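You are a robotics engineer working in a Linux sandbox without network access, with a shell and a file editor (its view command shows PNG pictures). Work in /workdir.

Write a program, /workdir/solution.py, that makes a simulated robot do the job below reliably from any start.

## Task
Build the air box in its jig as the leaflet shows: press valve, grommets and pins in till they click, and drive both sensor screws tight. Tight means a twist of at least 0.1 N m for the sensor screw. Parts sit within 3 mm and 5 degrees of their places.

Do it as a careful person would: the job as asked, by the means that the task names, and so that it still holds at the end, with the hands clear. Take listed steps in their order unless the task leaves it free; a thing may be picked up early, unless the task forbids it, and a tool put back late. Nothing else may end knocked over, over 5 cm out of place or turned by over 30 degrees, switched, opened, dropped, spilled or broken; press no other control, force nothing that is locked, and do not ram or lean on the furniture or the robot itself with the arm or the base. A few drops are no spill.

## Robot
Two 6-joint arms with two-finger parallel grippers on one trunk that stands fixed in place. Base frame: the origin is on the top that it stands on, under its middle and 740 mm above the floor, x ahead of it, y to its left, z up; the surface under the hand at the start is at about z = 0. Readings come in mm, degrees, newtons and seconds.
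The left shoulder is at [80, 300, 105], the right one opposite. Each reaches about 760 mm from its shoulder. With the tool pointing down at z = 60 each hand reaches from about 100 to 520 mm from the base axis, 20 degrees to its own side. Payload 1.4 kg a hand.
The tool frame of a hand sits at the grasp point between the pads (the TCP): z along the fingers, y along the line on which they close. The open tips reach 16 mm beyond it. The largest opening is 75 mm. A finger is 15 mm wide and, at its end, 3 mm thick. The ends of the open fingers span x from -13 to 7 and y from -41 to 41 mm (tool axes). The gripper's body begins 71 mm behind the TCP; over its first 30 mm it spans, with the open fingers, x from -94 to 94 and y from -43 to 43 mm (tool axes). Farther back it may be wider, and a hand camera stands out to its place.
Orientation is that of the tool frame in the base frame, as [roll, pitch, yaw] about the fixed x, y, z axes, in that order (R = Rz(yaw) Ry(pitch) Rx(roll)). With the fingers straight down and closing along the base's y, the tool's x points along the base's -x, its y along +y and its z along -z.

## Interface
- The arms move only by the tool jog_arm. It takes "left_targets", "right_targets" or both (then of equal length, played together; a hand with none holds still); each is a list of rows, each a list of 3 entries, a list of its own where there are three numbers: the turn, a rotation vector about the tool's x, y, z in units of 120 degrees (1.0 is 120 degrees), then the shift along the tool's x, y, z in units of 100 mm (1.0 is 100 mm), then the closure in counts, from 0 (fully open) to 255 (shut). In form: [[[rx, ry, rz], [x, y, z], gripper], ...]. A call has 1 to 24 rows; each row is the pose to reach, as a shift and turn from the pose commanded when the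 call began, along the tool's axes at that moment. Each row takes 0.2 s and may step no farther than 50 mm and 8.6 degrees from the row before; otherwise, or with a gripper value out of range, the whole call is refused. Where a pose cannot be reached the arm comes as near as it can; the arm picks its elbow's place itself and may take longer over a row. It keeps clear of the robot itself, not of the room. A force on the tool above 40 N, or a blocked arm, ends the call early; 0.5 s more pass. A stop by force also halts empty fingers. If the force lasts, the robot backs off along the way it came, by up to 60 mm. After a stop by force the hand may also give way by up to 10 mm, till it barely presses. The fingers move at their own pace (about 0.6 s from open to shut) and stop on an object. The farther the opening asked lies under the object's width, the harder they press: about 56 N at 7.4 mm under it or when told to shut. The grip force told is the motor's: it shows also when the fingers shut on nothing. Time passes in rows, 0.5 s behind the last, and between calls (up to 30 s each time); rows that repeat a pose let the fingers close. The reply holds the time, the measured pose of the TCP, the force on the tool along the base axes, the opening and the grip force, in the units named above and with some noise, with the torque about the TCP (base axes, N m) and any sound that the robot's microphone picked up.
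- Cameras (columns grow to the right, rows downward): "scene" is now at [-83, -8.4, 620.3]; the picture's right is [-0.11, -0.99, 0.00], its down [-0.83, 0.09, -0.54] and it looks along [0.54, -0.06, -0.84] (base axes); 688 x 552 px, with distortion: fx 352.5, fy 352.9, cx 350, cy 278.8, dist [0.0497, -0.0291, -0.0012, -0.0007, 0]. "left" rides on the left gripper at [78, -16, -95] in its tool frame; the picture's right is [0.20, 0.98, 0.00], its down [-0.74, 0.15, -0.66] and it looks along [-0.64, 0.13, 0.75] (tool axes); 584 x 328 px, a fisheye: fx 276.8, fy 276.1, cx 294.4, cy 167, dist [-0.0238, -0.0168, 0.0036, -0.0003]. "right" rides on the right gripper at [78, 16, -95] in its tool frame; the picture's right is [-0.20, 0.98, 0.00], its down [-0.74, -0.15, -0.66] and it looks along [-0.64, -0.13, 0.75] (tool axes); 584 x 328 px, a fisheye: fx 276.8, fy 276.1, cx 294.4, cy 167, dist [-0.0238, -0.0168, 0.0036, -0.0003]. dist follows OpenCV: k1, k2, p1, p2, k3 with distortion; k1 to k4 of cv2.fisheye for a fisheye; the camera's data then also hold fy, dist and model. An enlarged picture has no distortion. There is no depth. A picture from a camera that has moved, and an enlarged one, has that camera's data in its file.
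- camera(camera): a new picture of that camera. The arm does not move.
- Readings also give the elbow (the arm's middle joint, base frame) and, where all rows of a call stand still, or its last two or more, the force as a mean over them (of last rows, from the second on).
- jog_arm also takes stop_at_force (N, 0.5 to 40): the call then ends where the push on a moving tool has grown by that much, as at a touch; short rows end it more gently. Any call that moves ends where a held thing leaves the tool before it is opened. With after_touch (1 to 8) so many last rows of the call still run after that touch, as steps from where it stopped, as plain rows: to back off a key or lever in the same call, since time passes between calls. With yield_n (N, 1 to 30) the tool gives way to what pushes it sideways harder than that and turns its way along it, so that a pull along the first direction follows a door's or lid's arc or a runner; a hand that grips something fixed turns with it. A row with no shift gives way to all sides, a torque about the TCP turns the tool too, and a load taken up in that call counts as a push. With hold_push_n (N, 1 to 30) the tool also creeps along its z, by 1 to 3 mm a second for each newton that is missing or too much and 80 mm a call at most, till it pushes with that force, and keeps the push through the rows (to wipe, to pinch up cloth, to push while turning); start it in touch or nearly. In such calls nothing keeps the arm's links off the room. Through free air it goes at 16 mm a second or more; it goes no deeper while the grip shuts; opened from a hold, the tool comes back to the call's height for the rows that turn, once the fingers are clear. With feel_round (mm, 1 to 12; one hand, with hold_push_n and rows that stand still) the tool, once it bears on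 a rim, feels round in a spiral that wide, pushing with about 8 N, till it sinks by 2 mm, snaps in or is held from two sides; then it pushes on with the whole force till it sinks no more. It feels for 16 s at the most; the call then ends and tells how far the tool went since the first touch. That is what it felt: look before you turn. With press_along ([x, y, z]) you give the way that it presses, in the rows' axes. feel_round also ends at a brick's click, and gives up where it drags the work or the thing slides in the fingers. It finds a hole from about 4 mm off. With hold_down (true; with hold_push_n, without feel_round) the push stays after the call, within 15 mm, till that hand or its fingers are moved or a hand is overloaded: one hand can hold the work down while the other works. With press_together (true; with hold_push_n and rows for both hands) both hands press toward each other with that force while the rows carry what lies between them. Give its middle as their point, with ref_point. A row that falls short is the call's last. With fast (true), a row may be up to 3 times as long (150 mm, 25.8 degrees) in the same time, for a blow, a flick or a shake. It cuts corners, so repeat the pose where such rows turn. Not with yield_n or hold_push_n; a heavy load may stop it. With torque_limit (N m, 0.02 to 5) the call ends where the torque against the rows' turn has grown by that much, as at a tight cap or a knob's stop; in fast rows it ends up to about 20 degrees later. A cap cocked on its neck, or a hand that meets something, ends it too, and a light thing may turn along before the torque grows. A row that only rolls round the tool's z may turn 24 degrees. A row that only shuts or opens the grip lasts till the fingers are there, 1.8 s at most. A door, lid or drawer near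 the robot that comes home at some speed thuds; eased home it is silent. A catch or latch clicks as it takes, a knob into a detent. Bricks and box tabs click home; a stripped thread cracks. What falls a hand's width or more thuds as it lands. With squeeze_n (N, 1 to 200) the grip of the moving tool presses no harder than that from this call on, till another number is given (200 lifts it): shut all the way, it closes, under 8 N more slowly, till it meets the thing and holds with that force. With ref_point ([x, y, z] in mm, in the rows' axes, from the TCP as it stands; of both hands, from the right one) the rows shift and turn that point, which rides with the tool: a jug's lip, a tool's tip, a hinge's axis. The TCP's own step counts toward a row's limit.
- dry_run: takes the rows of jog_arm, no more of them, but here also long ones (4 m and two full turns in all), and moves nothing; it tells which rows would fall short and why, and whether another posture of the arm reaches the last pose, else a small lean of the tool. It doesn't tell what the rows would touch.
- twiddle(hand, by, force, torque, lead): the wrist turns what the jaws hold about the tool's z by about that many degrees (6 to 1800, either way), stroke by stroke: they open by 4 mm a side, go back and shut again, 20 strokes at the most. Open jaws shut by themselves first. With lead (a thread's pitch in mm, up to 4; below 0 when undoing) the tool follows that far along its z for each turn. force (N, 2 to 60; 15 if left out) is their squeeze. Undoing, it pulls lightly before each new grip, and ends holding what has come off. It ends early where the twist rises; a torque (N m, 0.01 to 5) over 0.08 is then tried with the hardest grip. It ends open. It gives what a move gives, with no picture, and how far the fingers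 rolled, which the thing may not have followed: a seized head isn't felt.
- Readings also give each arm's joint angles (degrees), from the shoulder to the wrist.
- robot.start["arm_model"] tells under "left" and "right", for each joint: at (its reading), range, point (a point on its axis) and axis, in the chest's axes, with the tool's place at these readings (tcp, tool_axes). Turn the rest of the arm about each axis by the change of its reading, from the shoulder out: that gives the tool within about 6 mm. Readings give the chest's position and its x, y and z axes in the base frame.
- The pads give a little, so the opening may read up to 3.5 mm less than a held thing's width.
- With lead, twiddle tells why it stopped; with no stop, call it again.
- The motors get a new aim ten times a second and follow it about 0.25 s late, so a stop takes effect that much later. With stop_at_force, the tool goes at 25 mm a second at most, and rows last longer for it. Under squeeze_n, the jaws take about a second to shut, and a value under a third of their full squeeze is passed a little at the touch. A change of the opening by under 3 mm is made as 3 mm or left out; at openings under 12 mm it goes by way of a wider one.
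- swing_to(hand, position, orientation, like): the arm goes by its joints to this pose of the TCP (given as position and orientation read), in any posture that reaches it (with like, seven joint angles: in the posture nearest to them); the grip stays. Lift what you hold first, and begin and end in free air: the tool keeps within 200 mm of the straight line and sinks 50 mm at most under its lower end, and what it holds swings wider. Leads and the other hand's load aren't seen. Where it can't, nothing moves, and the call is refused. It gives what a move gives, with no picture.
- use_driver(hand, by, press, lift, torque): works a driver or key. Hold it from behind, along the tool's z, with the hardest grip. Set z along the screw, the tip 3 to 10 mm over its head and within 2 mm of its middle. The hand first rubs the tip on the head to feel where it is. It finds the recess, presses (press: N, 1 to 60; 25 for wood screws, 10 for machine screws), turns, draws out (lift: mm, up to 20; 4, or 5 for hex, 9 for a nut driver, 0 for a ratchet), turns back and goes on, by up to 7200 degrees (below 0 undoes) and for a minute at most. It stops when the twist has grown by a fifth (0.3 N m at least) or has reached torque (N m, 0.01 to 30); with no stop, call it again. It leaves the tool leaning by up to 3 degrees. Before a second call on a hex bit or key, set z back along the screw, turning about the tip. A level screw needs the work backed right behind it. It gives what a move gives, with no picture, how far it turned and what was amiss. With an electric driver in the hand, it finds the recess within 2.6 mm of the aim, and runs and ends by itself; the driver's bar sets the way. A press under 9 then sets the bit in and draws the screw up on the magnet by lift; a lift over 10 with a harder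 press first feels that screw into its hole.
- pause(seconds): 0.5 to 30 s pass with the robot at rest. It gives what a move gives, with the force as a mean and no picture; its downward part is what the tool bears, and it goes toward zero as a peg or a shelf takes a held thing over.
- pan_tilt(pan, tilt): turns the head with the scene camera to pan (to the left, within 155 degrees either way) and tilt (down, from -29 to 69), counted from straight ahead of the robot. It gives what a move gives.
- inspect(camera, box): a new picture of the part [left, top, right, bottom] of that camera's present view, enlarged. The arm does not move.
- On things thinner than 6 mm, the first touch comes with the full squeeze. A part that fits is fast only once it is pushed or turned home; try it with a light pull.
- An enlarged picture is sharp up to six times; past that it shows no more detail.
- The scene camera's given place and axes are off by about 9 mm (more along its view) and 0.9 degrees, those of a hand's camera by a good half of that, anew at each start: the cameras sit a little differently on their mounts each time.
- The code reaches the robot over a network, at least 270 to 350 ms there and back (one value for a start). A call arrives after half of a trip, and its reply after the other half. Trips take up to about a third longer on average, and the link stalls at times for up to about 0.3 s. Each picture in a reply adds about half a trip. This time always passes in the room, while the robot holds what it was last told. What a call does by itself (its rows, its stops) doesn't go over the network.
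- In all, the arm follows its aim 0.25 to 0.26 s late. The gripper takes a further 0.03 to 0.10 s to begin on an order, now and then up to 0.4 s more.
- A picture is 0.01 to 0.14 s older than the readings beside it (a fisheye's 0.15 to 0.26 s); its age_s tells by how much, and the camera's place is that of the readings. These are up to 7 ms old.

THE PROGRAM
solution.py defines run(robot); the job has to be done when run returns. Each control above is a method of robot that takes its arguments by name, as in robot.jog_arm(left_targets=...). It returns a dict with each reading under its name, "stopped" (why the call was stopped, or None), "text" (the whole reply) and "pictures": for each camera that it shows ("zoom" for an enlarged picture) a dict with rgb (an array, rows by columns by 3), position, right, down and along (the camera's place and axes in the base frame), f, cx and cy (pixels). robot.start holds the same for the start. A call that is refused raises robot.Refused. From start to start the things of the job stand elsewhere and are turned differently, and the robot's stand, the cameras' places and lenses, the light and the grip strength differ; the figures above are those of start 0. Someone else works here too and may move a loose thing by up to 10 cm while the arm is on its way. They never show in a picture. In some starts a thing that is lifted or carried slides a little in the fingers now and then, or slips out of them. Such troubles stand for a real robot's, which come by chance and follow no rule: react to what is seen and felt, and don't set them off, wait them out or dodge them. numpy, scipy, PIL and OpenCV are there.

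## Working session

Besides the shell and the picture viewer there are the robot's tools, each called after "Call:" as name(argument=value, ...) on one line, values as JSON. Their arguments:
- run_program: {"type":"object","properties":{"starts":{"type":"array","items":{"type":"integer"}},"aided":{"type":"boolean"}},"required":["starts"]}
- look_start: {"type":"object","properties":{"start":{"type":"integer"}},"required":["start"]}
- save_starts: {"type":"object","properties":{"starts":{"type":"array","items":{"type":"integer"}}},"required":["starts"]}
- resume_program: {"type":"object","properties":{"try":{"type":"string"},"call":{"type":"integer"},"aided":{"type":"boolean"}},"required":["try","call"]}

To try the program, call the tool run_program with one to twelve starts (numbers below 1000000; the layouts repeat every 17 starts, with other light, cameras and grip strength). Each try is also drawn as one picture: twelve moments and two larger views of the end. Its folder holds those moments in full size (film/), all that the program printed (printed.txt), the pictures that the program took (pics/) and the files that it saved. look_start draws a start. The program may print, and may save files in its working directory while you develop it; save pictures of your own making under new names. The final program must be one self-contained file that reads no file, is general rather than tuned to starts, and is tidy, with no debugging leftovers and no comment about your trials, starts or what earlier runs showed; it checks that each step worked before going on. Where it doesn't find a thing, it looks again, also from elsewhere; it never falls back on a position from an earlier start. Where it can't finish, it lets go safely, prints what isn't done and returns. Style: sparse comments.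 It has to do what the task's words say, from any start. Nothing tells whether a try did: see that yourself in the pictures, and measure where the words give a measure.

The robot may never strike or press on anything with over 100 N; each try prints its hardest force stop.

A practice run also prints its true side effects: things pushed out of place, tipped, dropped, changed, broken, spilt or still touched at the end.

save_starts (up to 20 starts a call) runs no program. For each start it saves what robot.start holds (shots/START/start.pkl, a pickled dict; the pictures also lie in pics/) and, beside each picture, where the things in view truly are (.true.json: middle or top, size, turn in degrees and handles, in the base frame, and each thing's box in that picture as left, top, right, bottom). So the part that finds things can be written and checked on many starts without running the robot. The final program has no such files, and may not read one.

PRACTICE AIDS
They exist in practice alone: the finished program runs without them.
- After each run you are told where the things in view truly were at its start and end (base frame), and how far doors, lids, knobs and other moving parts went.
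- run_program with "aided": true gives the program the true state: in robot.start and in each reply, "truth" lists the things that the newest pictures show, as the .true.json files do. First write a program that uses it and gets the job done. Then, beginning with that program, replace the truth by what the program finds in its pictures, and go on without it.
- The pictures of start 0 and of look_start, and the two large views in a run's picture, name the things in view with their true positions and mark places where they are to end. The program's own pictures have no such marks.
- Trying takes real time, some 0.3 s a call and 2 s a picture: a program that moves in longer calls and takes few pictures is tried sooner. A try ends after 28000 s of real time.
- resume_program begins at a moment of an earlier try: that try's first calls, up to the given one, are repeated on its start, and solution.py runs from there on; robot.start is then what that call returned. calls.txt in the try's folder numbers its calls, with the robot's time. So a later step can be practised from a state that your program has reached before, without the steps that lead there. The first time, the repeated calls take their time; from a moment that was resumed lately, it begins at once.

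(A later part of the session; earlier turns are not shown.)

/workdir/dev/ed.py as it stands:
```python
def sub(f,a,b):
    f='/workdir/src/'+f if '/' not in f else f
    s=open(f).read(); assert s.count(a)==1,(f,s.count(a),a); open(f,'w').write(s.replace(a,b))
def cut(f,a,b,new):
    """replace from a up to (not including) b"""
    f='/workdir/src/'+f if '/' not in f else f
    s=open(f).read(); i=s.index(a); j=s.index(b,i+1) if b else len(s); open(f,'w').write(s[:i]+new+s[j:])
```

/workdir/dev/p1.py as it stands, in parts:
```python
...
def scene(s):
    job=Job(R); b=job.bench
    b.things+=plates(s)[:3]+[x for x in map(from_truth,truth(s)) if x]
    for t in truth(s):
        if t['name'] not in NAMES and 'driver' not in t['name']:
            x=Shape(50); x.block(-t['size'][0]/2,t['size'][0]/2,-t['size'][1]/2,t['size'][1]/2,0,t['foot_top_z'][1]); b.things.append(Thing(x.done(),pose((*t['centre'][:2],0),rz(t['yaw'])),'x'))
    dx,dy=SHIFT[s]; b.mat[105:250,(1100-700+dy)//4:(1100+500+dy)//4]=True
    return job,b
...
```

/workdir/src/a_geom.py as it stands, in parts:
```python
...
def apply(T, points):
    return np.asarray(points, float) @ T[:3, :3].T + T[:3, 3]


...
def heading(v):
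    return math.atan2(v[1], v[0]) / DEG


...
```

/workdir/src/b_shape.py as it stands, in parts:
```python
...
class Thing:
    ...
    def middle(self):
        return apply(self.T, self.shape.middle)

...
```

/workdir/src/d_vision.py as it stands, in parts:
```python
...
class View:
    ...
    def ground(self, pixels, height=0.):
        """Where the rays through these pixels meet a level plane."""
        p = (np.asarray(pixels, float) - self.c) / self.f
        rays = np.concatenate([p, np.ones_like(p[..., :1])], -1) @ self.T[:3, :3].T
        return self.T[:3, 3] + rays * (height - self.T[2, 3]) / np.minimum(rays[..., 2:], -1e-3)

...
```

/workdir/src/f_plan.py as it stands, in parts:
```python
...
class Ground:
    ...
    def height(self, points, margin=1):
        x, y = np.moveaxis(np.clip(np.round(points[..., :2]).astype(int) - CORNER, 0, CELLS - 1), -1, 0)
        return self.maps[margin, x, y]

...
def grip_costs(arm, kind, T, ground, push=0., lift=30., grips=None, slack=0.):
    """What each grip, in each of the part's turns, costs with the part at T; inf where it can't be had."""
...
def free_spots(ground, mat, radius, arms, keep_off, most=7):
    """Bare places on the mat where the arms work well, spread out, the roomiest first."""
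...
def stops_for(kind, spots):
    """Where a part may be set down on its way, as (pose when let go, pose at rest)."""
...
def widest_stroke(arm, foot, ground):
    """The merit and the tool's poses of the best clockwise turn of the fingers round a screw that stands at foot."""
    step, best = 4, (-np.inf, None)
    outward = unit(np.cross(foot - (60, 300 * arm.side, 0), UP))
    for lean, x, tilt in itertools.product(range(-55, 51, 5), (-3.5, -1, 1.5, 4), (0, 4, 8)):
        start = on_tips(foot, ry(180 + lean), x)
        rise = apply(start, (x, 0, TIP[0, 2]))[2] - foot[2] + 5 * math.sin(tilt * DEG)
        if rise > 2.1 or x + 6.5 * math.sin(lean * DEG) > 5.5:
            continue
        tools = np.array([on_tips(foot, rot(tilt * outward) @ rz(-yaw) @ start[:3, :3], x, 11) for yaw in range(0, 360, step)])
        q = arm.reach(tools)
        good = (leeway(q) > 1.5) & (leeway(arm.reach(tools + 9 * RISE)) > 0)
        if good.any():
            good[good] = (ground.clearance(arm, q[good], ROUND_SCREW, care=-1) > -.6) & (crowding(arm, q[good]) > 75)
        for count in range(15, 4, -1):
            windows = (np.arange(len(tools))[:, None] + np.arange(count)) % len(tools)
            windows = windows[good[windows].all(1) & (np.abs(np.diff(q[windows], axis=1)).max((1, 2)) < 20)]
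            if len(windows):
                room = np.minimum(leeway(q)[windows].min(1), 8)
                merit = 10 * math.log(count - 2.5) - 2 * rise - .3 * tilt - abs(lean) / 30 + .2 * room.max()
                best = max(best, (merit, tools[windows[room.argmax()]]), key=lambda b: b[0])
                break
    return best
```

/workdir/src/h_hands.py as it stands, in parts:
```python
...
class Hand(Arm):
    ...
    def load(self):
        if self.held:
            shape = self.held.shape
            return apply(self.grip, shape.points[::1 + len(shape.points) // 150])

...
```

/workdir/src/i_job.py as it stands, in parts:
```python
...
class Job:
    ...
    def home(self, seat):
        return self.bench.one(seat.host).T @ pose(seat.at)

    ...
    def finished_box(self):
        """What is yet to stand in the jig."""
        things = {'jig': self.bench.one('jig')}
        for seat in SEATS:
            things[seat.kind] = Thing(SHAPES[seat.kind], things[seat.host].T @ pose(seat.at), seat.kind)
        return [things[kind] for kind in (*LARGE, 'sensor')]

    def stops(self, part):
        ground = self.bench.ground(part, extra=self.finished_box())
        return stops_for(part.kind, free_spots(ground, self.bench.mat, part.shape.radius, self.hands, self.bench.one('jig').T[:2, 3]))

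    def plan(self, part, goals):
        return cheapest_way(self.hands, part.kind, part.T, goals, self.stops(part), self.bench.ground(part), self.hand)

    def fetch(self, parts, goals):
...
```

```bash
cd /workdir; cat src/g_find.py; sed -n '/^TOPS/,$p' src/c_models.py | head -40
```

```text
# ---------------------------------------------------------------- what is on the bench

MAT = np.array([-.38, -.15, 0], np.float32)
# Ranges of red and of blue against green, and of brightness against the mat, all on a log scale.
GREY = (-.14, .14), (-.14, .14)
COLOURS = dict(
    **dict.fromkeys(PLATES, (*GREY, (.15, 9))), housing=(*GREY, (-9, -.6)), cover=(*GREY, (-.6, .05)),
    filter=((.1, 9), (-9, -.2)), sensor=((-9, -.12), (.12, 9)), grommet=((.42, 9), (-.55, .1)),
    valve=((-9, -.5), (-9, -.36)), pin=((-.15, .42), (-9, -.6)), screw=GREY, mat=((-.62, -.17), (-.33, 0)))
SPOTS = np.stack(np.meshgrid(*[np.arange(2, n, 4.) + c for n, c in zip(CELLS, CORNER)], [0.], indexing='ij'), -1)[:, :, 0]


def tints(view):
    levels = np.log(cv2.blur(view.rgb, (3, 3)) + np.float32(4))
    return np.dstack([levels[..., 0] - levels[..., 1], levels[..., 2] - levels[..., 1], levels.mean(2)])


def grey_point(view, otherwise=(0, 0, 0)):
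    """What grey of the mat's brightness looks like in a picture that shows much of the mat."""
    tint = tints(view)
    green = (tint[..., 0] < -.17) & (tint[..., 1] > -.4) & (tint[..., 1] < .1) & (tint[..., 2] > 4.2)
    return np.median(tint[green], 0) - MAT if green.mean() > .03 else np.array(otherwise)


def coloured(view, kind, grey):
    tint = tints(view) - grey
    return np.all([(tint[..., k] > low) & (tint[..., k] < high) for k, (low, high) in enumerate(COLOURS[kind])], 0)


def widened(mask, pixels):
    return cv2.dilate(mask.astype(np.uint8), np.ones((2 * round(pixels) + 1,) * 2)) > 0


def from_above(view, mask, height=0.):
    """A mask of the picture laid on the spots of the bench."""
    return cv2.remap(mask.astype(np.uint8), view.project(SPOTS + height * UP).astype(np.float32), None, cv2.INTER_NEAREST)


def peaks(values, radius, least):
    values = values.astype(np.float32)
    while values.max() > least:
        row, column = np.unravel_index(values.argmax(), values.shape)
        yield row, column
        cv2.circle(values, (int(column), int(row)), math.ceil(radius), 0, -1)


def doubt(kind):
    """How far a thing that was found by a coarse search may be off."""
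    return spread((8, 8, 8, .7, .7, 2) if kind in PLATES else (4, 4, 1.5, .4, .4, 2) if kind in LARGE else (3, 3, .6, 2.5, 2.5, 8))


class Head:
    """The scene camera."""

    def __init__(self, robot):
        self.robot, self.lens = robot, robot.start['pictures']['scene']
        self.size, self.mount, self.T = np.array(self.lens['rgb'].shape[1::-1]), pose(), None

    def picture(self, centre=None, radius=0.):
        low, high = 0 * self.size, self.size
        if centre is not None:
            p = apply(inv(self.T), centre)
            half = self.size / 2 * np.clip(2 * self.lens['f'] * radius * norm(p) / p[2] ** 2 / self.size[1], 1 / 6, 1)
            middle = np.clip((self.lens['cx'], self.lens['cy']) + self.lens['f'] * p[:2] / p[2], half, self.size - half)
            low, high = middle - half, middle + half
        zoom = self.robot.inspect(camera='scene', box=np.r_[low, high].tolist())['pictures']['zoom']
        self.T = camera_pose(zoom) @ self.mount
        return View(zoom, self.T)


class Bench:
    """The things on the bench, and where it is bare or taken up by something else."""

    def __init__(self, robot):
        self.head = Head(robot)
        self.things = [Thing(SHAPES['pole'], pose(), 'pole')]
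        self.things += [Thing(SHAPES['base'], pose((60, 300 * side, 0), rz(90 - 90 * side)), 'base') for side in (1, -1)]
        self.unknown, self.mat = np.zeros(CELLS, np.float32), np.zeros(SPOTS.shape[:2], bool)
        self.table, self.fitted, self.mistakes = self.mat, [], []

    def all(self, *kinds):
        return [t for t in self.things if t.kind in kinds]

    def one(self, kind):
        return self.all(kind)[0]

    def loose(self, *kinds):
        return [t for t in self.all(*kinds) if t not in self.fitted]

    def missing(self, kind):
        return COUNTS.get(kind, 1) - len(self.all(kind))

    def ground(self, *without, extra=()):
        return Ground([t for t in [*self.things, *extra] if t not in without], self.unknown)

    def on_table(self, point):
        row, column = np.clip((point[:2] - CORNER) // 4, 0, np.array(self.table.shape) - 1).astype(int)
        return self.table[row, column]

    def survey(self):
        """Checks the loose things from the head and looks for those that are missing."""
        wide = self.head.picture()
        grey = grey_point(wide)
        mat = from_above(wide, coloured(wide, 'mat', grey) & (tints(wide)[..., 2] > grey[2] - .7))
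        self.find_table(mat)
        if not self.all(*PLATES):
            self.find_plates(wide, grey)
        for kinds in (LARGE, SMALL):
            for part in self.loose(*kinds):
                if not self.still_there(self.head.picture(part.middle, part.shape.radius + 15), part, grey):
                    self.things.remove(part)
            for kind in set(kinds) & set(LARGE):
                if self.missing(kind):
                    self.find_large(wide, kind, grey)
        self.mat, self.unknown = (mat > 0) & self.table, 0 * self.unknown
        self.find_small(self.tiles(wide), self.head.picture, grey, skip=[
            p for p in self.mistakes if sum(norm(p - other) < 8 for other in self.mistakes) > 1])
        self.find_unknown(wide)

    def find_table(self, mat):
        _, labels, stats, _ = cv2.connectedComponentsWithStats(cv2.morphologyEx(mat, cv2.MORPH_OPEN, np.ones((7, 7))))
        cells = np.argwhere((stats[labels, cv2.CC_STAT_AREA] > 1500) & (labels > 0))[:, ::-1].astype(np.int32)
        if len(cells):
            self.table = self.table | (cv2.fillConvexPoly(0 * mat, cv2.convexHull(cells), 1) > 0)

    def find_unknown(self, wide):
        """Whatever else stands ahead on the bench counts as tall."""
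        other = self.table & ~self.mat & (from_above(wide, ~widened(wide.covered(self.things), 2)) > 0) & (SPOTS[..., 0] > 300)
        other = cv2.morphologyEx(other.astype(np.uint8), cv2.MORPH_OPEN, np.ones((11, 11)))
        heights = np.minimum(16 * cv2.distanceTransform(other, cv2.DIST_L2, 3), 280)
        self.unknown = cv2.resize(heights, tuple(CELLS[::-1].tolist()))

    def find_plates(self, wide, grey):
        """Finds the fixed plates, and from them and the arms' feet how the camera sits on the head."""
        given, wide.cov, bases = wide.T, spread((7, 7, 7, .8, .8, .8)), self.all('base')
        aim_view(wide, bases, self.things, 3.5, (-1, 0, 1))
        refine([(wide, base) for base in bases], [wide], self.things, (3, 2, 1.5, 1), [given])
        self.head.mount = inv(given) @ wide.T
        for kind in PLATES:
            self.find_large(wide, kind, grey)
        plates = self.all(*PLATES)
        if self.missing('jig'):
            self.things = [t for t in self.things if t not in plates]
            raise Setback('the jig is not in view')
        for plate in plates:
            plate.T = pose(wide.ground(wide.project(plate.T[:3, 3])), rz(heading(plate.T[:3, 0])))
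            plate.cov = spread((8, 8, .02, .01, .01, 2))
        refine([(wide, t) for t in plates + bases], [wide] + plates, self.things, means=[given] + [t.T for t in plates])
        self.head.mount = inv(given) @ wide.T
        pairs = [(self.head.picture(t.middle, t.shape.radius + 10), t) for t in plates + bases]
        views = [wide] + [view for view, _ in pairs]
        refine(pairs, [views] + plates, self.things, means=[given] + [t.T for t in plates])
        self.head.mount = inv(given) @ wide.T
        for plate in plates:
            plate.cov = spread((1.2, 1.2, .3, .1, .1, .3))

    def find_large(self, wide, kind, grey):
        shape, ground, results = SHAPES[kind], self.ground(), []
        mask = from_above(wide, coloured(wide, kind, grey) & ~wide.covered(self.all(*PLATES, *LARGE) if kind in PLATES else []),
                          shape.middle[2])
        density = cv2.blur(np.float32(mask * self.table * (SPOTS[..., 0] > 120) * (SPOTS[..., 0] < 680)), (27, 27))
        for cell in itertools.islice(peaks(density, 24, .25), 6):
            thing = Thing(shape, kind=kind)
            thing.cov, found = doubt(kind), []
            for level in {0, min(12, ground.height(SPOTS[cell]))}:
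                thing.T = shifted(RESTS[kind][0], SPOTS[cell] + level * UP)
                found += search(wide, thing, self.things, 45, range(0, 360, 5), 4)
            results.append((fit_best(wide, thing, self.things, best_of(found, 6)), thing))
        for _, thing in sorted(results, key=lambda r: -r[0])[:2]:
            view = self.head.picture(thing.middle, shape.radius + 15)
            flipped = thing.T @ pose(R=rz(180))
            found = [c for thing.T in (thing.T, flipped) for c in search(view, thing, self.things, 14, (-3, 0, 3), 2)]
            support = fit_best(view, thing, self.things, best_of(found, 4))
            if support > .5:
                thing.cov = spread((1.5, 1.5, .8, .3, .3, .7))
                return self.things.append(thing)

    def still_there(self, view, part, grey):
        support, count = view.support(part, self.things, 3)
        if count < 30:
            return True
        before, cov, part.cov = part.T, part.cov, doubt(part.kind)
        support = fit_best(view, part, self.things, best_of(search(view, part, self.things, 5), 1))
        part.cov = cov
        if norm(between(before, part.T)) < 3:
            part.T = before
        return support > .5 and (part.kind in LARGE or self.colour_share(view, part, grey, self.things) > .3)

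    def tiles(self, wide):
        """Enlarged pictures that cover the part of the bench within reach."""
        spots = SPOTS[self.table][::7]
        spots = spots[(norm(np.abs(spots[:, :2]) - (60, 300), axis=1) < 620) & (spots[:, 0] > 20) & (spots[:, 0] < 660)]
        spots = spots[wide.inside(wide.project(spots), 20)]
        while len(spots) > 40:
            pixels = wide.project(spots)
            inside = np.all(np.abs(pixels[:, None] - pixels[::5]) < self.head.size / 7.5, 2)
            centre = spots[::5][inside.sum(0).argmax()]
            p = apply(inv(wide.T), centre)
            view = self.head.picture(centre, self.head.size[1] / 6 / wide.scale(centre) * p[2] / norm(p))
            spots = spots[~view.inside(view.project(spots), 25) & ~inside[:, inside.sum(0).argmax()]]
            yield view

    def find_small(self, views, closer, grey, fingers=(), skip=()):
        """Looks for the missing small parts in these views; closer gives a view of one place."""
        views = list(views) if any(map(self.missing, SMALL)) else []
        ground = self.ground(*self.all(*SMALL))
        for kind in filter(self.missing, SMALL):
            others, radius = [*self.things, *fingers], SHAPES[kind].radius
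            seeds = sorted((s for view in views for s in self.seeds(view, kind, grey, ground, others)), key=lambda s: -s[0])
            tried, found = [], []
            for _, point in seeds:
                if sum(s > (.62 if kind == 'screw' else .72) for s, _ in found) >= self.missing(kind) or len(tried) > 15:
                    break
                if all(norm(point - p) > .8 * radius for p in [*tried, *skip, *[t.middle for _, t in found]]):
                    tried.append(point)
                    view = closer(point, radius + 25)
                    support, thing = self.match(view, kind, view.project(point), ground, others)
                    rivals = [f for f in found if thing.overlaps(f[1])]
                    if (support > max([.5] + [s for s, _ in rivals]) and not any(map(thing.overlaps, self.all(*SMALL)))
                            and self.colour_share(view, thing, grey, others) > .3):
                        found = [f for f in found if f not in rivals] + [(support, thing)]
            self.things += best_of(found, self.missing(kind))

    def seeds(self, view, kind, grey, ground, others):
        """Points where a part of this kind may lie, each with its promise."""
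        shape, rest = SHAPES[kind], RESTS[kind][0]
        scale = view.scale(view.ground(view.size / 2))
        mask = np.float32(coloured(view, kind, grey) & ~widened(view.covered(self.all(*SMALL, 'base', 'pole')), scale))
        if kind == 'screw':
            mat, known = coloured(view, 'mat', grey), view.covered(self.all(*PLATES, *LARGE))
            unlike = norm(view.rgb.astype(np.float32) - cv2.medianBlur(view.rgb, 2 * round(12 * scale) + 1), axis=2) > 22
            edges = np.zeros_like(mat)
            for thing in others:
                u, v = view.project(apply(thing.T, view.visible(thing, others, 5000)[0])).round().astype(int).T
                edges[v, u] = True
            mask *= (unlike | ~known) * (1 - .6 * widened(edges, 1.3 * scale))
            mask *= cv2.blur(np.float32(mat | known), (round(40 * scale),) * 2) > .75
        size = shape.radius * scale
        near, far = (cv2.GaussianBlur(mask, (0, 0), k * size) for k in (.5, 1.3))
        for row, column in itertools.islice(peaks(near - 1.3 * far, size, .06), 25):
            place = self.lying_at(view, (column, row), rest, shape, ground)[0]
            thing = Thing(shape, shifted(rest, place))
            if self.on_table(place) and 10 < place[0] < 680 and place[2] < 170:
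                score = search(view, thing, others, .5 * shape.radius, range(0, 360, 24))[0][0] if kind == 'screw' else 0
                yield score + (near - 1.3 * far)[row, column] - .012 * min(place[2], 25), thing.middle
        view.maps.clear()

    @staticmethod
    def lying_at(view, pixel, rest, shape, ground):
        """The places on which a resting thing shows at a pixel, the lowest first."""
        levels = np.arange(0, min(170, view.T[2, 3] - 60))
        places = np.array([view.ground(pixel, level + apply(rest, shape.middle)[2]) for level in levels])
        places[:, 2] = ground.height(places)
        gaps = levels - places[:, 2]
        borne = np.abs(gaps) < .8
        borne[1:] &= ~borne[:-1]
        borne &= levels >= levels[gaps < -8].max(initial=0) - 8
        return places[borne][:3] if borne.any() else places[[np.abs(gaps).argmin()]]

    def match(self, view, kind, pixel, ground, others):
        """The likeliest pose of a small part that shows near a pixel, and how well the picture bears it out."""
        thing, results = Thing(SHAPES[kind], kind=kind), []
        thing.cov = doubt(kind)
        for reach in (.7, .35):
            starts = []
            for rest in RESTS[kind]:
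                turns = [0] if kind in HEADS and abs(rest[2, 2]) > .95 else range(0, 360, 12)
                for place in self.lying_at(view, pixel, rest, thing.shape, ground):
                    thing.T = shifted(rest, place)
                    found = search(view, thing, others, reach * thing.shape.radius, turns, 3)
                    starts += [(score - .15 * k, T) for k, (score, T) in enumerate(found)]
            for T in best_of(starts, 10):
                support = fit_best(view, thing, others, [T])
                shown = len(view.visible(thing, others)[0]) / (len(view.visible(thing, border=-999)[0]) + 1)
                points = apply(thing.T, thing.shape.points)
                astray = abs(np.percentile(ground.height(points) - points[:, 2], 98)) > 3.5
                results.append((support * min(1, .3 + shown) - .08 * astray - .002 * thing.middle[2], thing.T))
            support, thing.T = max(results, key=lambda r: r[0])
            pixel = view.project(thing.middle)
            if support < .35:
                break
        return support, thing

    @staticmethod
    def colour_share(view, thing, grey, others):
        points = apply(thing.T, .75 * view.visible(thing, others)[0] + .25 * thing.shape.middle)
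        u, v = np.clip(view.project(points).round().astype(int), 0, view.size - 1).T
        return coloured(view, thing.kind, grey)[v, u].sum() / max(len(u), 20)
TOPS = dict(housing=(0, 0, 4.4), filter=(0, 0, 57), cover=(-6, 0, 65), sensor=(0, 0, 23.7), grommet=(0, 0, 11.5),
            valve=(0, 0, 11), pin=(0, 0, 13), screw=(0, 0, 4.1))
FLANGE = 68.4

# The leaflet's steps: where a part ends on its host, how deep it goes in, from how high it comes, and the push in N.
Seat = namedtuple('Seat', 'kind host at depth lift push')
SEATS = [Seat('housing', 'jig', (0, 0, 12), 16, 28, 0),
         Seat('valve', 'housing', (*BOSS, 12), 7.2, 20, 30),
         *[Seat('grommet', 'housing', (*ear, 55), 11, 23, 30) for ear in EARS],
         Seat('filter', 'housing', (0, 0, 23.5), 32, 54, 0),
         Seat('cover', 'housing', (0, 0, 63), 7, 24, 0),
         *[Seat('pin', 'cover', (*lug, 13), 16, 26, 30) for lug in LUGS],
         Seat('sensor', 'cover', (*SOCKET, 65), 23.7, 32, 10),
         *[Seat('screw', 'cover', (*hole, 75.4), 7, 13, 0) for hole in SCREW_HOLES]]
BORES = {'grommet': 10.3, 'valve': 7.3, 'pin': 4.3, 'sensor': 7.3, 'screw': 2.7}


def plate(x, y, top, inset, bolt, holes=()):
    s = Shape(2)
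    s.box(-x, x, -y, y, 0, top)
    for a, b in itertools.product((-1, 1), repeat=2):
        s.ring((a * (x - inset), b * (y - inset), top), bolt)
    for kind in holes:
        for hole in holes[kind]:
            s.ring((*hole, top), BORES[kind])
    return s


def jig_shape():
    s = plate(148.6, 88.6, 12, 8.6, 4)
    section = np.array([[0, 12], [12, 12], [12, 28], [4, 28], [0, 23]])
    blocks = [(turn, 61, x, 17) for turn in (0, 180) for x in (-53, 53)] + [(90, 91, 0, 18), (270, 91, 0, 18)]
    for turn, out, x, half in blocks:
        s.prism(*[np.c_[np.full(5, x + end), section + [out, 0]] @ rz(turn).T for end in (-half, half)])
    for ear in EARS:
        s.lathe((*ear, 0), [(13, 12), (13, 54)])
    return s


def stand_shape():
```

```bash
cd /workdir; cat src/d_vision.py; grep -n "^def \|^class " src/a_geom.py src/b_shape.py; sed -n '/^class Thing/,$p' src/b_shape.py
```

```text
# ---------------------------------------------------------------- matching shapes in pictures

BINS = 8


def hidden(eye, points, things):
    out = np.zeros(len(points), bool)
    for thing in things:
        back = inv(thing.T)
        out |= thing.shape.hides(apply(back, eye), apply(back, points))
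    return out


class View:
    """An undistorted picture and the pose T of its camera."""

    def __init__(self, picture, T):
        self.rgb, self.T, self.cov = picture['rgb'], T, None
        self.f, self.c = picture['f'], np.array([picture['cx'], picture['cy']]) - .5
        self.size = np.array(self.rgb.shape[1::-1])
        self.tones = cv2.GaussianBlur(255 * (self.rgb.astype(np.float32) / 255) ** .7, (0, 0), .8)
        grain = np.abs(self.tones[:, 2:] - self.tones[:, :-2])[::4, ::4]
        self.noise = max(1., 1.5 * float(np.median(norm(grain, axis=2))))
        self.maps = {}

    def project(self, points):
        p = apply(inv(self.T), points)
        return self.f * p[..., :2] / np.maximum(p[..., 2:], 1e-3) + self.c

    def inside(self, pixels, border=3):
        return np.all((pixels > border) & (pixels < self.size - 1 - border), -1)

    def ground(self, pixels, height=0.):
        """Where the rays through these pixels meet a level plane."""
        p = (np.asarray(pixels, float) - self.c) / self.f
        rays = np.concatenate([p, np.ones_like(p[..., :1])], -1) @ self.T[:3, :3].T
        return self.T[:3, 3] + rays * (height - self.T[2, 3]) / np.minimum(rays[..., 2:], -1e-3)

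    def scale(self, point):
        """Pixels per mm at a point."""
        return self.f / max(apply(inv(self.T), point)[2], 1.)

    def covered(self, things):
        """The pixels that these things take up."""
        mask = np.zeros(self.rgb.shape[:2], np.uint8)
        for thing in things:
            for corners in thing.shape.solids:
                pixels = self.project(apply(thing.T, corners))
                if np.abs(pixels).max() < 2e4:
                    cv2.fillConvexPoly(mask, cv2.convexHull(pixels.round().astype(np.int32)), 1)
        return mask > 0

    def visible(self, thing, others=(), most=500, border=3):
        """The edge points of a thing that should show, and their tangents, in its own frame."""
        points, tangents = thing.shape.edges(apply(inv(thing.T), self.T[:3, 3]))
        world = apply(thing.T, points)
        keep = np.nonzero(self.inside(self.project(world), border))[0]
        if len(keep) > 2 * most:
            keep = keep[np.linspace(0, len(keep) - 1, 2 * most).astype(int)]
        keep = keep[~hidden(self.T[:3, 3], world[keep], [thing] + [o for o in others if o is not thing])]
        return points[keep], tangents[keep]

    def normals(self, points, tangents):
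        pixels = self.project(points)
        along = unit(self.project(points + .1 * tangents) - pixels)
        return pixels, along[..., ::-1] * [-1, 1]

    def nearest_edges(self, pixels, normals, sigma):
        """The offset along each normal to the likeliest edge of the picture, and its strength."""
        reach = int(2.5 * sigma + 3)
        steps = np.arange(-reach, reach + 1.)
        line = pixels[:, None] + normals[:, None] * steps[:, None]
        strips = [cv2.remap(self.tones, (line + k * normals[:, None, ::-1] * [1, -1]).astype(np.float32), None,
                            cv2.INTER_LINEAR, borderMode=cv2.BORDER_REPLICATE) for k in (-1.5, 0, 1.5)]
        mean = sum(strips) / 3
        slope = norm(mean[:, 2:] - mean[:, :-2], axis=2)
        skew = norm(strips[2] - strips[0], axis=2)[:, 2:-2]
        a, b, c = slope[:, :-2], slope[:, 1:-1], slope[:, 2:]
        offsets = steps[2:-2] + np.clip(.5 * (a - c) / np.minimum(a - 2 * b + c, -1e-6), -.5, .5)
        strength = np.clip(b - self.noise - .6 * skew, 0, None) * ((b >= a) & (b > c))
        strength /= strength + 3 * self.noise + 4
        best = np.argmax(strength * np.exp(-.5 * (offsets / sigma) ** 2), 1)
        rows = np.arange(len(pixels))
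        return offsets[rows, best], strength[rows, best]

    def edge_maps(self, blur):
        """For each edge direction, how near each pixel is to such an edge."""
        if 0 not in self.maps:
            gx, gy = (cv2.Sobel(self.tones, cv2.CV_32F, *d, scale=.25) for d in ((1, 0), (0, 1)))
            xx, yy, xy = (np.sum(a * b, 2) for a, b in ((gx, gx), (gy, gy), (gx, gy)))
            size, turn = np.sqrt(xx + yy), .5 * np.arctan2(2 * xy, xx - yy)
            thin = cv2.Canny((8 * size * np.cos(turn)).astype(np.int16), (8 * size * np.sin(turn)).astype(np.int16),
                             8 * (2 * self.noise + 1), 8 * (3.5 * self.noise + 3), L2gradient=True) > 0
            close = [np.abs((turn / math.pi * BINS - k + BINS / 2) % BINS - BINS / 2) < .9 for k in range(BINS)]
            self.maps[0] = np.array([cv2.distanceTransform((~(thin & c)).astype(np.uint8), cv2.DIST_L2, 3)
                                     for c in close])
        if blur not in self.maps:
            near = np.exp(-.5 * np.minimum(self.maps[0] / blur, 9) ** 2)
            clutter = np.array([cv2.blur(m, (int(8 * blur) + 9,) * 2) for m in near])
            self.maps[blur] = near - .7 * clutter
        return self.maps[blur]

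    def scores(self, points, tangents, shifts, blur, in_pixels=False):
        """How well these edges match after each of the shifts."""
        if len(points) < 8:
            return np.zeros(len(shifts))
        pixels, normals = self.normals(points, tangents)
        bins = np.round(np.arctan2(normals[:, 1], normals[:, 0]) / math.pi * BINS).astype(int) % BINS
        moved = pixels + shifts[:, None] if in_pixels else self.project(points + shifts[:, None])
        u, v = np.moveaxis(np.clip(np.round(moved), 0, self.size - 1).astype(int), -1, 0)
        seen = self.inside(moved, 1)
        return (self.edge_maps(blur)[bins, v, u] * seen).sum(1) / np.maximum(seen.sum(1), .6 * len(points))

    def support(self, thing, others=(), within=1.5):
        """The share of a thing's visible edges that the picture bears out, and how many points that is of."""
        points, tangents = self.visible(thing, others)
        if len(points) < 8:
            return 0., len(points)
        within = max(within, .45 * self.scale(thing.middle))
        offsets, strength = self.nearest_edges(
            *self.normals(apply(thing.T, points), tangents @ thing.T[:3, :3].T), within)
        return float(np.mean(np.minimum(1, 2.5 * strength) * (np.abs(offsets) < within))), len(points)


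def grid(reach, step):
    n = max(1, math.ceil(reach / step))
    g = np.array(list(itertools.product(np.arange(-n, n + 1) * step, repeat=2)), float)
    return g[norm(g, axis=1) <= reach + step / 2]


def edge_rows(view, thing, points, tangents, sigma):
    """Weighted residuals of a thing's edges, and how they change with a shift of each point."""
    world = apply(thing.T, points)
    pixels, normals = view.normals(world, tangents @ thing.T[:3, :3].T)
    offsets, strength = view.nearest_edges(pixels, normals, sigma)
    p = apply(inv(view.T), world)
    rate = np.c_[normals, -np.sum(normals * p[:, :2], 1) / p[:, 2]] * view.f / p[:, 2:] @ view.T[:3, :3].T
    gap = max(thing.shape.step * view.scale(world.mean(0)), 1.)
    weight = strength / (1 + (offsets / (.6 * sigma)) ** 2) ** 2 * min(1., gap / 12) / (.5 + .1 * sigma ** 2)
    return world, rate, offsets, weight


def refine(pairs, free, others=(), sigmas=(5, 3, 3, 1.5, 1.5, 1), means=None):
    """Moves the free views and things so that each (view, thing) pair agrees; gives the joint covariance.

    A list among the free ones holds views from the same camera pose.
    """
    groups = [x if isinstance(x, list) else [x] for x in free]
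    free = [group[0] for group in groups]
    start = means or [x.T for x in free]
    prior = np.zeros((6 * len(free),) * 2)
    for k, x in enumerate(free):
        prior[6 * k:6 * k + 6, 6 * k:6 * k + 6] = np.linalg.inv(x.cov + 1e-8 * np.eye(6))
    H = prior
    for n, sigma in enumerate(sigmas):
        if n in (0, len(sigmas) // 2):
            edges = [view.visible(thing, others) for view, thing in pairs]
        H, g = prior.copy(), prior @ np.concatenate([between(x.T, T) for x, T in zip(free, start)])
        for (view, thing), (points, tangents) in zip(pairs, edges):
            if len(points) < 5:
                continue
            world, rate, offsets, weight = edge_rows(view, thing, points, tangents, sigma)
            J = np.zeros((len(points), len(H)))
            for k, x in enumerate(free):
                sign = (thing in groups[k]) - (view in groups[k])
                if sign:
                    J[:, 6 * k:6 * k + 6] = sign * np.c_[rate, np.cross(world - x.T[:3, 3], rate) * DEG]
            H += J.T @ (J * weight[:, None])
            g += J.T @ (weight * offsets)
        for group, d in zip(groups, np.linalg.solve(H, g).reshape(-1, 6)):
            for x in group:
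                x.T = nudged(x.T, d)
    return np.linalg.inv(H)


def search(view, thing, others, reach, turns=(0,), keep=1, frame=None):
    """The best matching poses of a thing, as (score, pose), among shifts in a frame's plane and turns about its z.

    Without a frame, the shifts are level and the turns are about the thing's middle.
    """
    start, found = thing.T, []
    frame = pose(thing.middle) if frame is None else frame
    scale = view.scale(thing.middle)
    step = max(2.5 / scale, reach / 10)
    shifts = grid(reach, step) @ frame[:3, :2].T
    for turn in turns:
        thing.T = frame @ pose(R=rz(turn)) @ inv(frame) @ start
        points, tangents = view.visible(thing, others, 150, -int(reach * scale))
        scores = view.scores(apply(thing.T, points), tangents @ thing.T[:3, :3].T, shifts, max(2, round(.7 * step * scale)))
        scores -= .02 * norm(shifts, axis=1) / reach
        found.append((scores.max(), shifted(thing.T, shifts[scores.argmax()])))
    thing.T = start
    return sorted(found, key=lambda c: -c[0])[:keep]


def best_of(found, count):
    return [x for _, x in sorted(found, key=lambda c: -c[0])[:count]]


def aim_view(view, things, others, reach, rolls=(0,)):
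    """Turns a view's camera so that known things fall on their edges; reach is in degrees."""
    pixels = reach * DEG * view.f
    step = max(3., pixels / 14)
    shifts, start, found = grid(pixels, step), view.T, []
    parts = [(t, *view.visible(t, others, 250, -int(pixels))) for t in things]
    points = np.vstack([apply(t.T, p) for t, p, _ in parts])
    tangents = np.vstack([u @ t.T[:3, :3].T for t, _, u in parts])
    if len(points) < 20:
        return 0.
    stride = 1 + len(points) // 400
    centre = np.r_[(view.size / 2 - view.c) / view.f, 1]
    for roll in rolls:
        view.T = start @ pose(R=rot(unit(centre) * roll))
        scores = view.scores(points[::stride], tangents[::stride], shifts, max(2, round(.7 * step)), True)
        moved = centre + np.r_[shifts[scores.argmax()] / view.f, 0]
        found.append((scores.max(), view.T @ pose(R=turn_onto(moved, centre))))
    score, view.T = max(found, key=lambda c: c[0])
    return score


def fit_best(view, thing, others, starts, bias=0.):
    """Refines a thing from each of these poses and keeps the one that the picture bears out best.

    With a bias, a pose that lies far from the first one has to be that much better for each mm or degree.
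    """
    results = []
    for thing.T in starts:
        refine([(view, thing)], [thing], others, (3, 3, 2, 1.5, 1.5, 1))
        support = view.support(thing, others)[0]
        results.append((support - bias * min(10, norm(between(starts[0], thing.T))), support, thing.T))
    _, support, thing.T = max(results, key=lambda r: r[0])
    return support


def scattered(T, cov, count):
    rng = np.random.default_rng(0)
    return [T] + [nudged(T, d) for d in rng.multivariate_normal(np.zeros(6), cov, count)]
src/a_geom.py:21:def rot(vector):
src/a_geom.py:25:def rotvec(R):
src/a_geom.py:29:def rx(a):
src/a_geom.py:34:def ry(a):
src/a_geom.py:39:def rz(a):
src/a_geom.py:44:def pose(p=(0, 0, 0), R=None):
src/a_geom.py:52:def inv(T):
src/a_geom.py:56:def apply(T, points):
src/a_geom.py:60:def unit(v):
src/a_geom.py:64:def wrap(a):
src/a_geom.py:68:def shifted(T, v):
src/a_geom.py:72:def raised(T, height):
src/a_geom.py:76:def nudged(T, d):
src/a_geom.py:81:def between(A, B):
src/a_geom.py:86:def angle(u, v):
src/a_geom.py:90:def turn_onto(u, v):
src/a_geom.py:94:def heading(v):
src/a_geom.py:98:def spread(sigmas, R=np.eye(3)):
src/b_shape.py:4:def outline(x0, x1, y0, y1, z, radius=0., pieces=4):
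src/b_shape.py:13:class Shape:
src/b_shape.py:130:class Thing:
class Thing:
    """A shape at a pose; cov is how far that pose may be off."""

    def __init__(self, shape, T=None, kind=None):
        self.shape, self.T, self.kind = shape, T, kind
        self.cov = self.relief = None

    @property
    def middle(self):
        return apply(self.T, self.shape.middle)

    def overlaps(self, other):
        core = (self.shape.points + self.shape.middle) / 2
        return other.shape.distance(apply(inv(other.T) @ self.T, core)).min() < 0
```

```bash
cd /workdir; ls runs | tail -8; ls runs/$(ls runs | tail -1); du -sh runs; df -h . | tail -1; cat solution.py; cat dev/stk.py
```

```text
024_start53
025_start53
026_start53
027_start53
028_start53
029_start53
030_start53
031_start53
calls.txt
film
film.png
log.txt
ov
pics
printed.txt
rec.pkl
solution.py
st
963M	runs
/dev/vda        252G  2.7G   79G   4% /
import sys; sys.path.insert(0,'/workdir/dev')
from stk import *
import traceback
def run(robot):
    robot,job,ex=resume(robot,'/workdir/runs/025_start53/cp/s40.pkl'); b=job.bench; hand=ex['hand']; part=ex['part']
    def drv():
        for cam in ('scene','right'):
            r=robot.camera(camera=cam)
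            for t in things_of(r):
                if 'driver' in t['name']: return t
    try:
        hand.fingers(18); hand.steer(climb(hand,hand.q,[10,20,35])[1:])
        d=b.one('driver'); b.things.remove(d)
        u=unit(np.array([-1,4.,26])*(1,.68,1)); u=unit(np.array([-.005,.105,1])); c=np.array([295.5,-553,82.])
        R=turn_onto(UP,u)@rz(180-47)@ry(180); T=pose(c,R)
        if leeway(hand.joints(raised(T,55)))<2: R=turn_onto(UP,u)@rz(-47)@ry(180); T=pose(c,R)
        log(hand.joints(T),hand.joints(raised(T,55)))
        hand.travel(hand.joints(raised(T,55)),60); hand.look(); hand.line(raised(T,20)); hand.settle(raised(T,20),tries=2); hand.line(T); hand.settle(T,tries=2,within=1); hand.shut(); log('w',hand.width,drv())
        hand.line(shifted(hand.T,u*55)); t=drv(); log(t,hand.T)
        foot=apply(b.one('cover').T,(*SCREW_HOLES[1],72.5))
        Tt=pose(foot+(0,0,62+14),rz(20)@ry(180))
        q=hand.joints(Tt)
        hand.steer(resample([hand.q,climb(hand,hand.q,[40])[1],climb(hand,q,[30])[1],q],20)[0][1:])
        Tt=pose(foot+(0,0,68),rz(-10)@ry(180)); hand.line(Tt); hand.look(); log(hand.settle(Tt,tries=4),hand.q,drv())
        def tip():
            t=drv(); return np.array(t['centre'])+47.5*(rz(t['yaw'])@ry(t['tilt']))[:,0]
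        for rep in range(2):
            Tt=pose(foot+(0,0,68),rz(60)@ry(180)); hand.line(Tt); hand.look()
            for _ in range(2):
                hand.settle(Tt,point=(0,0,62),tries=3); p=tip(); log('tip',p); Tt=shifted(hand.T,np.array([335,-195,100.])-p)
            hand.settle(Tt,point=(0,0,62),tries=3); log('tip',tip()); robot.inspect(camera='right',box=[230,50,370,190])
            ax=pose((*tip()[:2],0)); T0=raised(hand.T,-6)
            for a in range(0,-161,-8):
                T=ax@pose(R=rz(a))@inv(ax)@T0; q=hand.joints(T)
                hand.steer([q],rest=1,free=False,push=wind_up(hand.frames(q),-16*UP,ax[:3,3]+97*UP))
                log(a,between(T,hand.T),hand.force,robot.last['right_moment'],full(robot,'screw')[0][1])
            hand.line(raised(hand.T,8))
    except Exception as e: log(traceback.format_exc()[-900:])
    robot.save()
from aid import *
def full(robot,name):
    return [(t['centre'],t['yaw'],t['tilt'],t['foot_top_z']) for t in things_of(robot.inspect(camera='scene',box=[0,0,688,552])) if t['name'].endswith(name) and t['centre'][2]>40]
def tool_at(foot,yaw,lean,x):
    """the screw's axis meets the tip's end at tool x; the lowest corner is level with foot"""
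    Rr=rz(yaw)@ry(180+lean); p=foot-Rr@(x,0,15.5)
    p[2]+=foot[2]-(p+TIP@Rr.T)[:,2].min()
    return pose(p,Rr)
def stroke(hand,path,push,opening,**k):
    """path runs from the start of the turn to its end; the hand is at its end"""
    way=np.sign(np.diff(path,axis=0)); way=np.vstack([way[:1],way])
    fwd=[q+hand.lag(w)+p for q,w,p in zip(path,way,push)]
    back=[q+hand.lag(-w)+p for q,w,p in zip(path[:-1],way[1:],push)][::-1]
    aims=[hand.aim]+back+[back[-1]]*2+fwd[1:]+[fwd[-1]]*2
    hand.play(aims,[opening]*(len(back)+2)+[0]*(len(fwd)+2),**k)
```

```bash
cd /workdir/dev; cat > /tmp/q.py <<'E'
from p1 import *
job,b=scene(4)
for t in b.things: print(t.kind,t.middle.round(),round(heading(t.T[:3,0])),end='; ')
print()
for k in ('housing','filter'):
    t=b.one(k); t.T=job.home([s for s in SEATS if s.kind==k][0]); b.fitted.append(t)
t=b.one('cover'); g=b.ground(t); a=job.hands[1]
c=grip_costs(a,'cover',t.T,g,slack=2.5).min(1)
for k in np.nonzero(np.isfinite(c))[0]: G=GRIPS['cover'].poses[k]; print(k,c[k].round(1),G[:3,3],G[:3,2])
st=job.stops(t); print(len(st),[s[0][:2,3].round() for s in st[::8]])
E
python /tmp/q.py 2>&1 | tail -20 || true; PYTHONPATH=. python /tmp/q.py | tail -20; cat p3.py
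```

```text
Traceback (most recent call last):
  File "/tmp/q.py", line 1, in <module>
    from p1 import *
ModuleNotFoundError: No module named 'p1'
from p1 import *
def why(job,t,T,lift=30):
    b=job.bench; g=b.ground(t); G=GRIPS[t.kind]
    tools=(T@G.turns[None]@G.poses[:,None]); k,s_=np.nonzero((tools[...,2,2]<-.1)&(np.abs(tools[...,2,1])<.45)); tools=tools[k,s_]
    for a in job.hands:
        q=a.reach(tools); ok=leeway(q)>3
        if not ok.any(): continue
        gap=g.clearance(a,q[ok],G.widths[k[ok]]+NARROW); up=leeway(a.reach(tools[ok]+lift*RISE))
        for i in np.argsort(-gap)[:4]:
            P=apply(tools[ok][i],hand_points(G.widths[k[ok]][i]+NARROW)); cl=HAND[:,4].astype(int); gp=P[:,2]-g.height(P,cl)-GAPS[cl]; j=gp.argmin()
            print('    ',a.name[0],'k',k[ok][i],'lean',round(angle(tools[ok][i][:3,2],-UP)),'gap',gap[i].round(1),'up',up[i].round(),'pt',HAND[j,:3],'at',P[j].round(),gp[j].round(1),'crowd',crowding(a,q[ok][i:i+1]).round())
if __name__=='__main__':
  for s,c in eval(sys.argv[1]):
    job,b=scene(s); t=min(b.loose(*GRIPS),key=lambda t:norm(t.middle[:2]-c))
    print(s,t.kind,t.middle,t.T[:3,2], [(o.kind,o.middle.round()) for o in b.things if o is not t and o.shape.distance(apply(inv(o.T),t.middle[None]))[0]<35])
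    why(job,t,t.T)Traceback (most recent call last):
  File "/tmp/q.py", line 1, in <module>
    from p1 import *
  File "/workdir/dev/p1.py", line 1, in <module>
    from lay import *
  File "/workdir/dev/lay.py", line 2, in <module>
    from eng import *
  File "/workdir/dev/eng.py", line 2, in <module>
    for _f in sorted(glob.glob('/workdir/src/*.py')): exec(compile(open(_f).read(),_f,'exec'))
                                                      ~~~~^^^^^^^^^^^^^^^^^^^^^^^^^^^^^^^^^^^^
  File "/workdir/src/a_geom.py", line 9, in <module>
    import cv2
ModuleNotFoundError: No module named 'cv2'
```

View /workdir/shots/4/pics/000_scene.png

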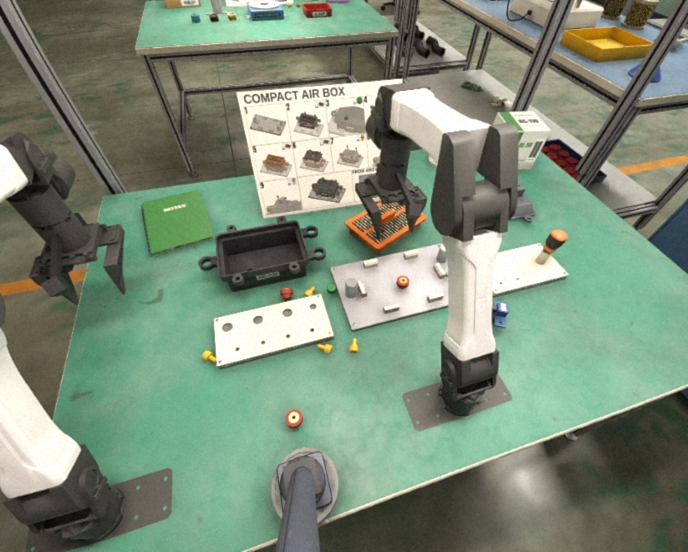

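```bash
cd /workdir/dev; cp /tmp/q.py q.py; python q.py | tail -20
```

```text
pole [ 0.  0. 80.] 0; base [ 60. 300.  70.] 0; base [  60. -300.   70.] 180; jig [ 335. -300.   27.] -90; rack [295.   5.   9.] -90; stand [ 295. -590.   59.] -90; housing [482.  -5.  35.] -90; filter [ 521. -332.   29.] 114; cover [ 526. -672.   39.] 87; sensor [ 189. -457.   24.] 150; valve [ 361. -138.    9.] 144; grommet [ 323. -297.   23.] 156; grommet [374. -37.  13.] -148; grommet [105.  -1.  11.] 124; pin [369. -89.   8.] -47; pin [224. -86.   8.] 56; pin [ 212. -145.    8.] -23; pin [268. 132.   8.] -146; screw [ 323. -415.   16.] -72; screw [ 200. -395.    4.] 164; x [700. 200.   6.] -81; x [ 739. -237.  132.] -92; 
41 3.9 [54.    6.43 72.38] [-0.   -0.87 -0.5 ]
42 3.2 [54.    5.74 73.59] [-0.   -0.79 -0.61]
43 2.6 [54.    4.95 74.56] [-0.   -0.71 -0.71]
44 2.3 [54.    4.08 75.25] [-0.   -0.61 -0.79]
0 []
```

```bash
cd /workdir/dev; cat > e.py <<'E'
from ed import *
cut('i_job.py','    def stops(self, part):','    def plan(',
'''    def stops(self, part):
        ground = self.bench.ground(part, extra=self.finished_box())
        spots = free_spots(ground, self.bench.mat, min(part.shape.radius, 85), self.hands, self.bench.one('jig').T[:2, 3])
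        return [(release, rest) for release, rest in stops_for(part.kind, spots)
                if ground.height(apply(rest, part.shape.points), 2).max() < 1]

''')
sub('f_plan.py','''"""The merit and the tool's poses of the best''','''"""The cost and the tool's poses of the best''')
sub('f_plan.py','step, best = 4, (-np.inf, None)','step, best = 4, (np.inf, None)')
sub('f_plan.py','''merit = 10 * math.log(count - 2.5) - 2 * rise - .3 * tilt - abs(lean) / 30 + .2 * room.max()
                best = max(best, (merit, tools''','''cost = 2 * rise + .3 * tilt + abs(lean) / 30 - .2 * room.max() - 10 * math.log(count - 2.5)
                best = min(best, (cost, tools''')
sub('/workdir/dev/p1.py','b.mat[105:250,','b.mat[105:275,')
E
python e.py; python p1.py 4; python p3.py "[(8,(230,379))]"; python - <<'E'
import cv2
im=cv2.imread('/workdir/shots/8/pics/000_left.png'); im2=cv2.imread('/workdir/shots/8/pics/000_scene.png')
import json
for t in json.load(open('/workdir/shots/8/pics/000_scene.true.json'))['things']:
    if 'pin' in t['name']: print(t)
E
```

```text
4 22s mvgro | mvscr | mvscr | cov 17 r38@[144,164] r15 | pin 21 r115@[55,-591] r45 | pin 13 l80 | pin 26 l55@[98,-76] r55 | scr 13 r35
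8 pin [230. 379.   8.] [-0.33 -0.95  0.  ] [('rack', array([295., 355.,   9.]))]
     l k 45 lean 42 gap -13.1 up 18.0 pt [ 6.5 -2.8 15.5] at [240. 363.   5.] -13.1 crowd [77.]
     l k 47 lean 33 gap -13.1 up 21.0 pt [ 6.5 -2.8 15.5] at [239. 361.   5.] -13.1 crowd [83.]
     l k 25 lean 42 gap -13.1 up 13.0 pt [-4.   2.8 15.5] at [240. 363.   5.] -13.1 crowd [82.]
     l k 46 lean 38 gap -13.1 up 19.0 pt [ 6.5 -2.8 15.5] at [240. 362.   5.] -13.1 crowd [79.]
     r k 43 lean 52 gap -16.1 up -99.0 pt [ 1.25 -2.8  15.5 ] at [239. 369.   2.] -16.1 crowd [127.]
     r k 42 lean 55 gap -16.9 up 13.0 pt [ 95. -34. -88.] at [215. 231. -12.] -16.9 crowd [128.]
     r k 42 lean 56 gap -25.1 up 9.0 pt [ 95.  34. -88.] at [157. 251. -20.] -25.1 crowd [124.]
     r k 42 lean 56 gap -25.1 up 17.0 pt [ 95. -34. -88.] at [209. 233. -20.] -25.1 crowd [127.]
{'name': 'locking pin', 'centre': [230.0, 379.0, 8.0], 'size': [16.0, 16.0, 29.0], 'yaw': 71.0, 'tilt': 90, 'foot_top_z': [0.0, 16.0], 'box': [192, 281, 202, 290]}
{'name': 'locking pin', 'centre': [366.0, 348.0, 8.0], 'size': [16.0, 16.0, 29.0], 'yaw': -51.0, 'tilt': 90, 'foot_top_z': [0.0, 16.0], 'box': [224, 232, 238, 239]}
{'name': 'locking pin', 'centre': [270.0, 492.0, 8.0], 'size': [16.0, 16.0, 29.0], 'yaw': -105.0, 'tilt': 90, 'foot_top_z': [0.0, 16.0]}
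{'name': 'locking pin', 'centre': [366.0, 495.0, 8.0], 'size': [16.0, 16.0, 29.0], 'yaw': 95.0, 'tilt': 90, 'foot_top_z': [0.0, 16.0]}
```

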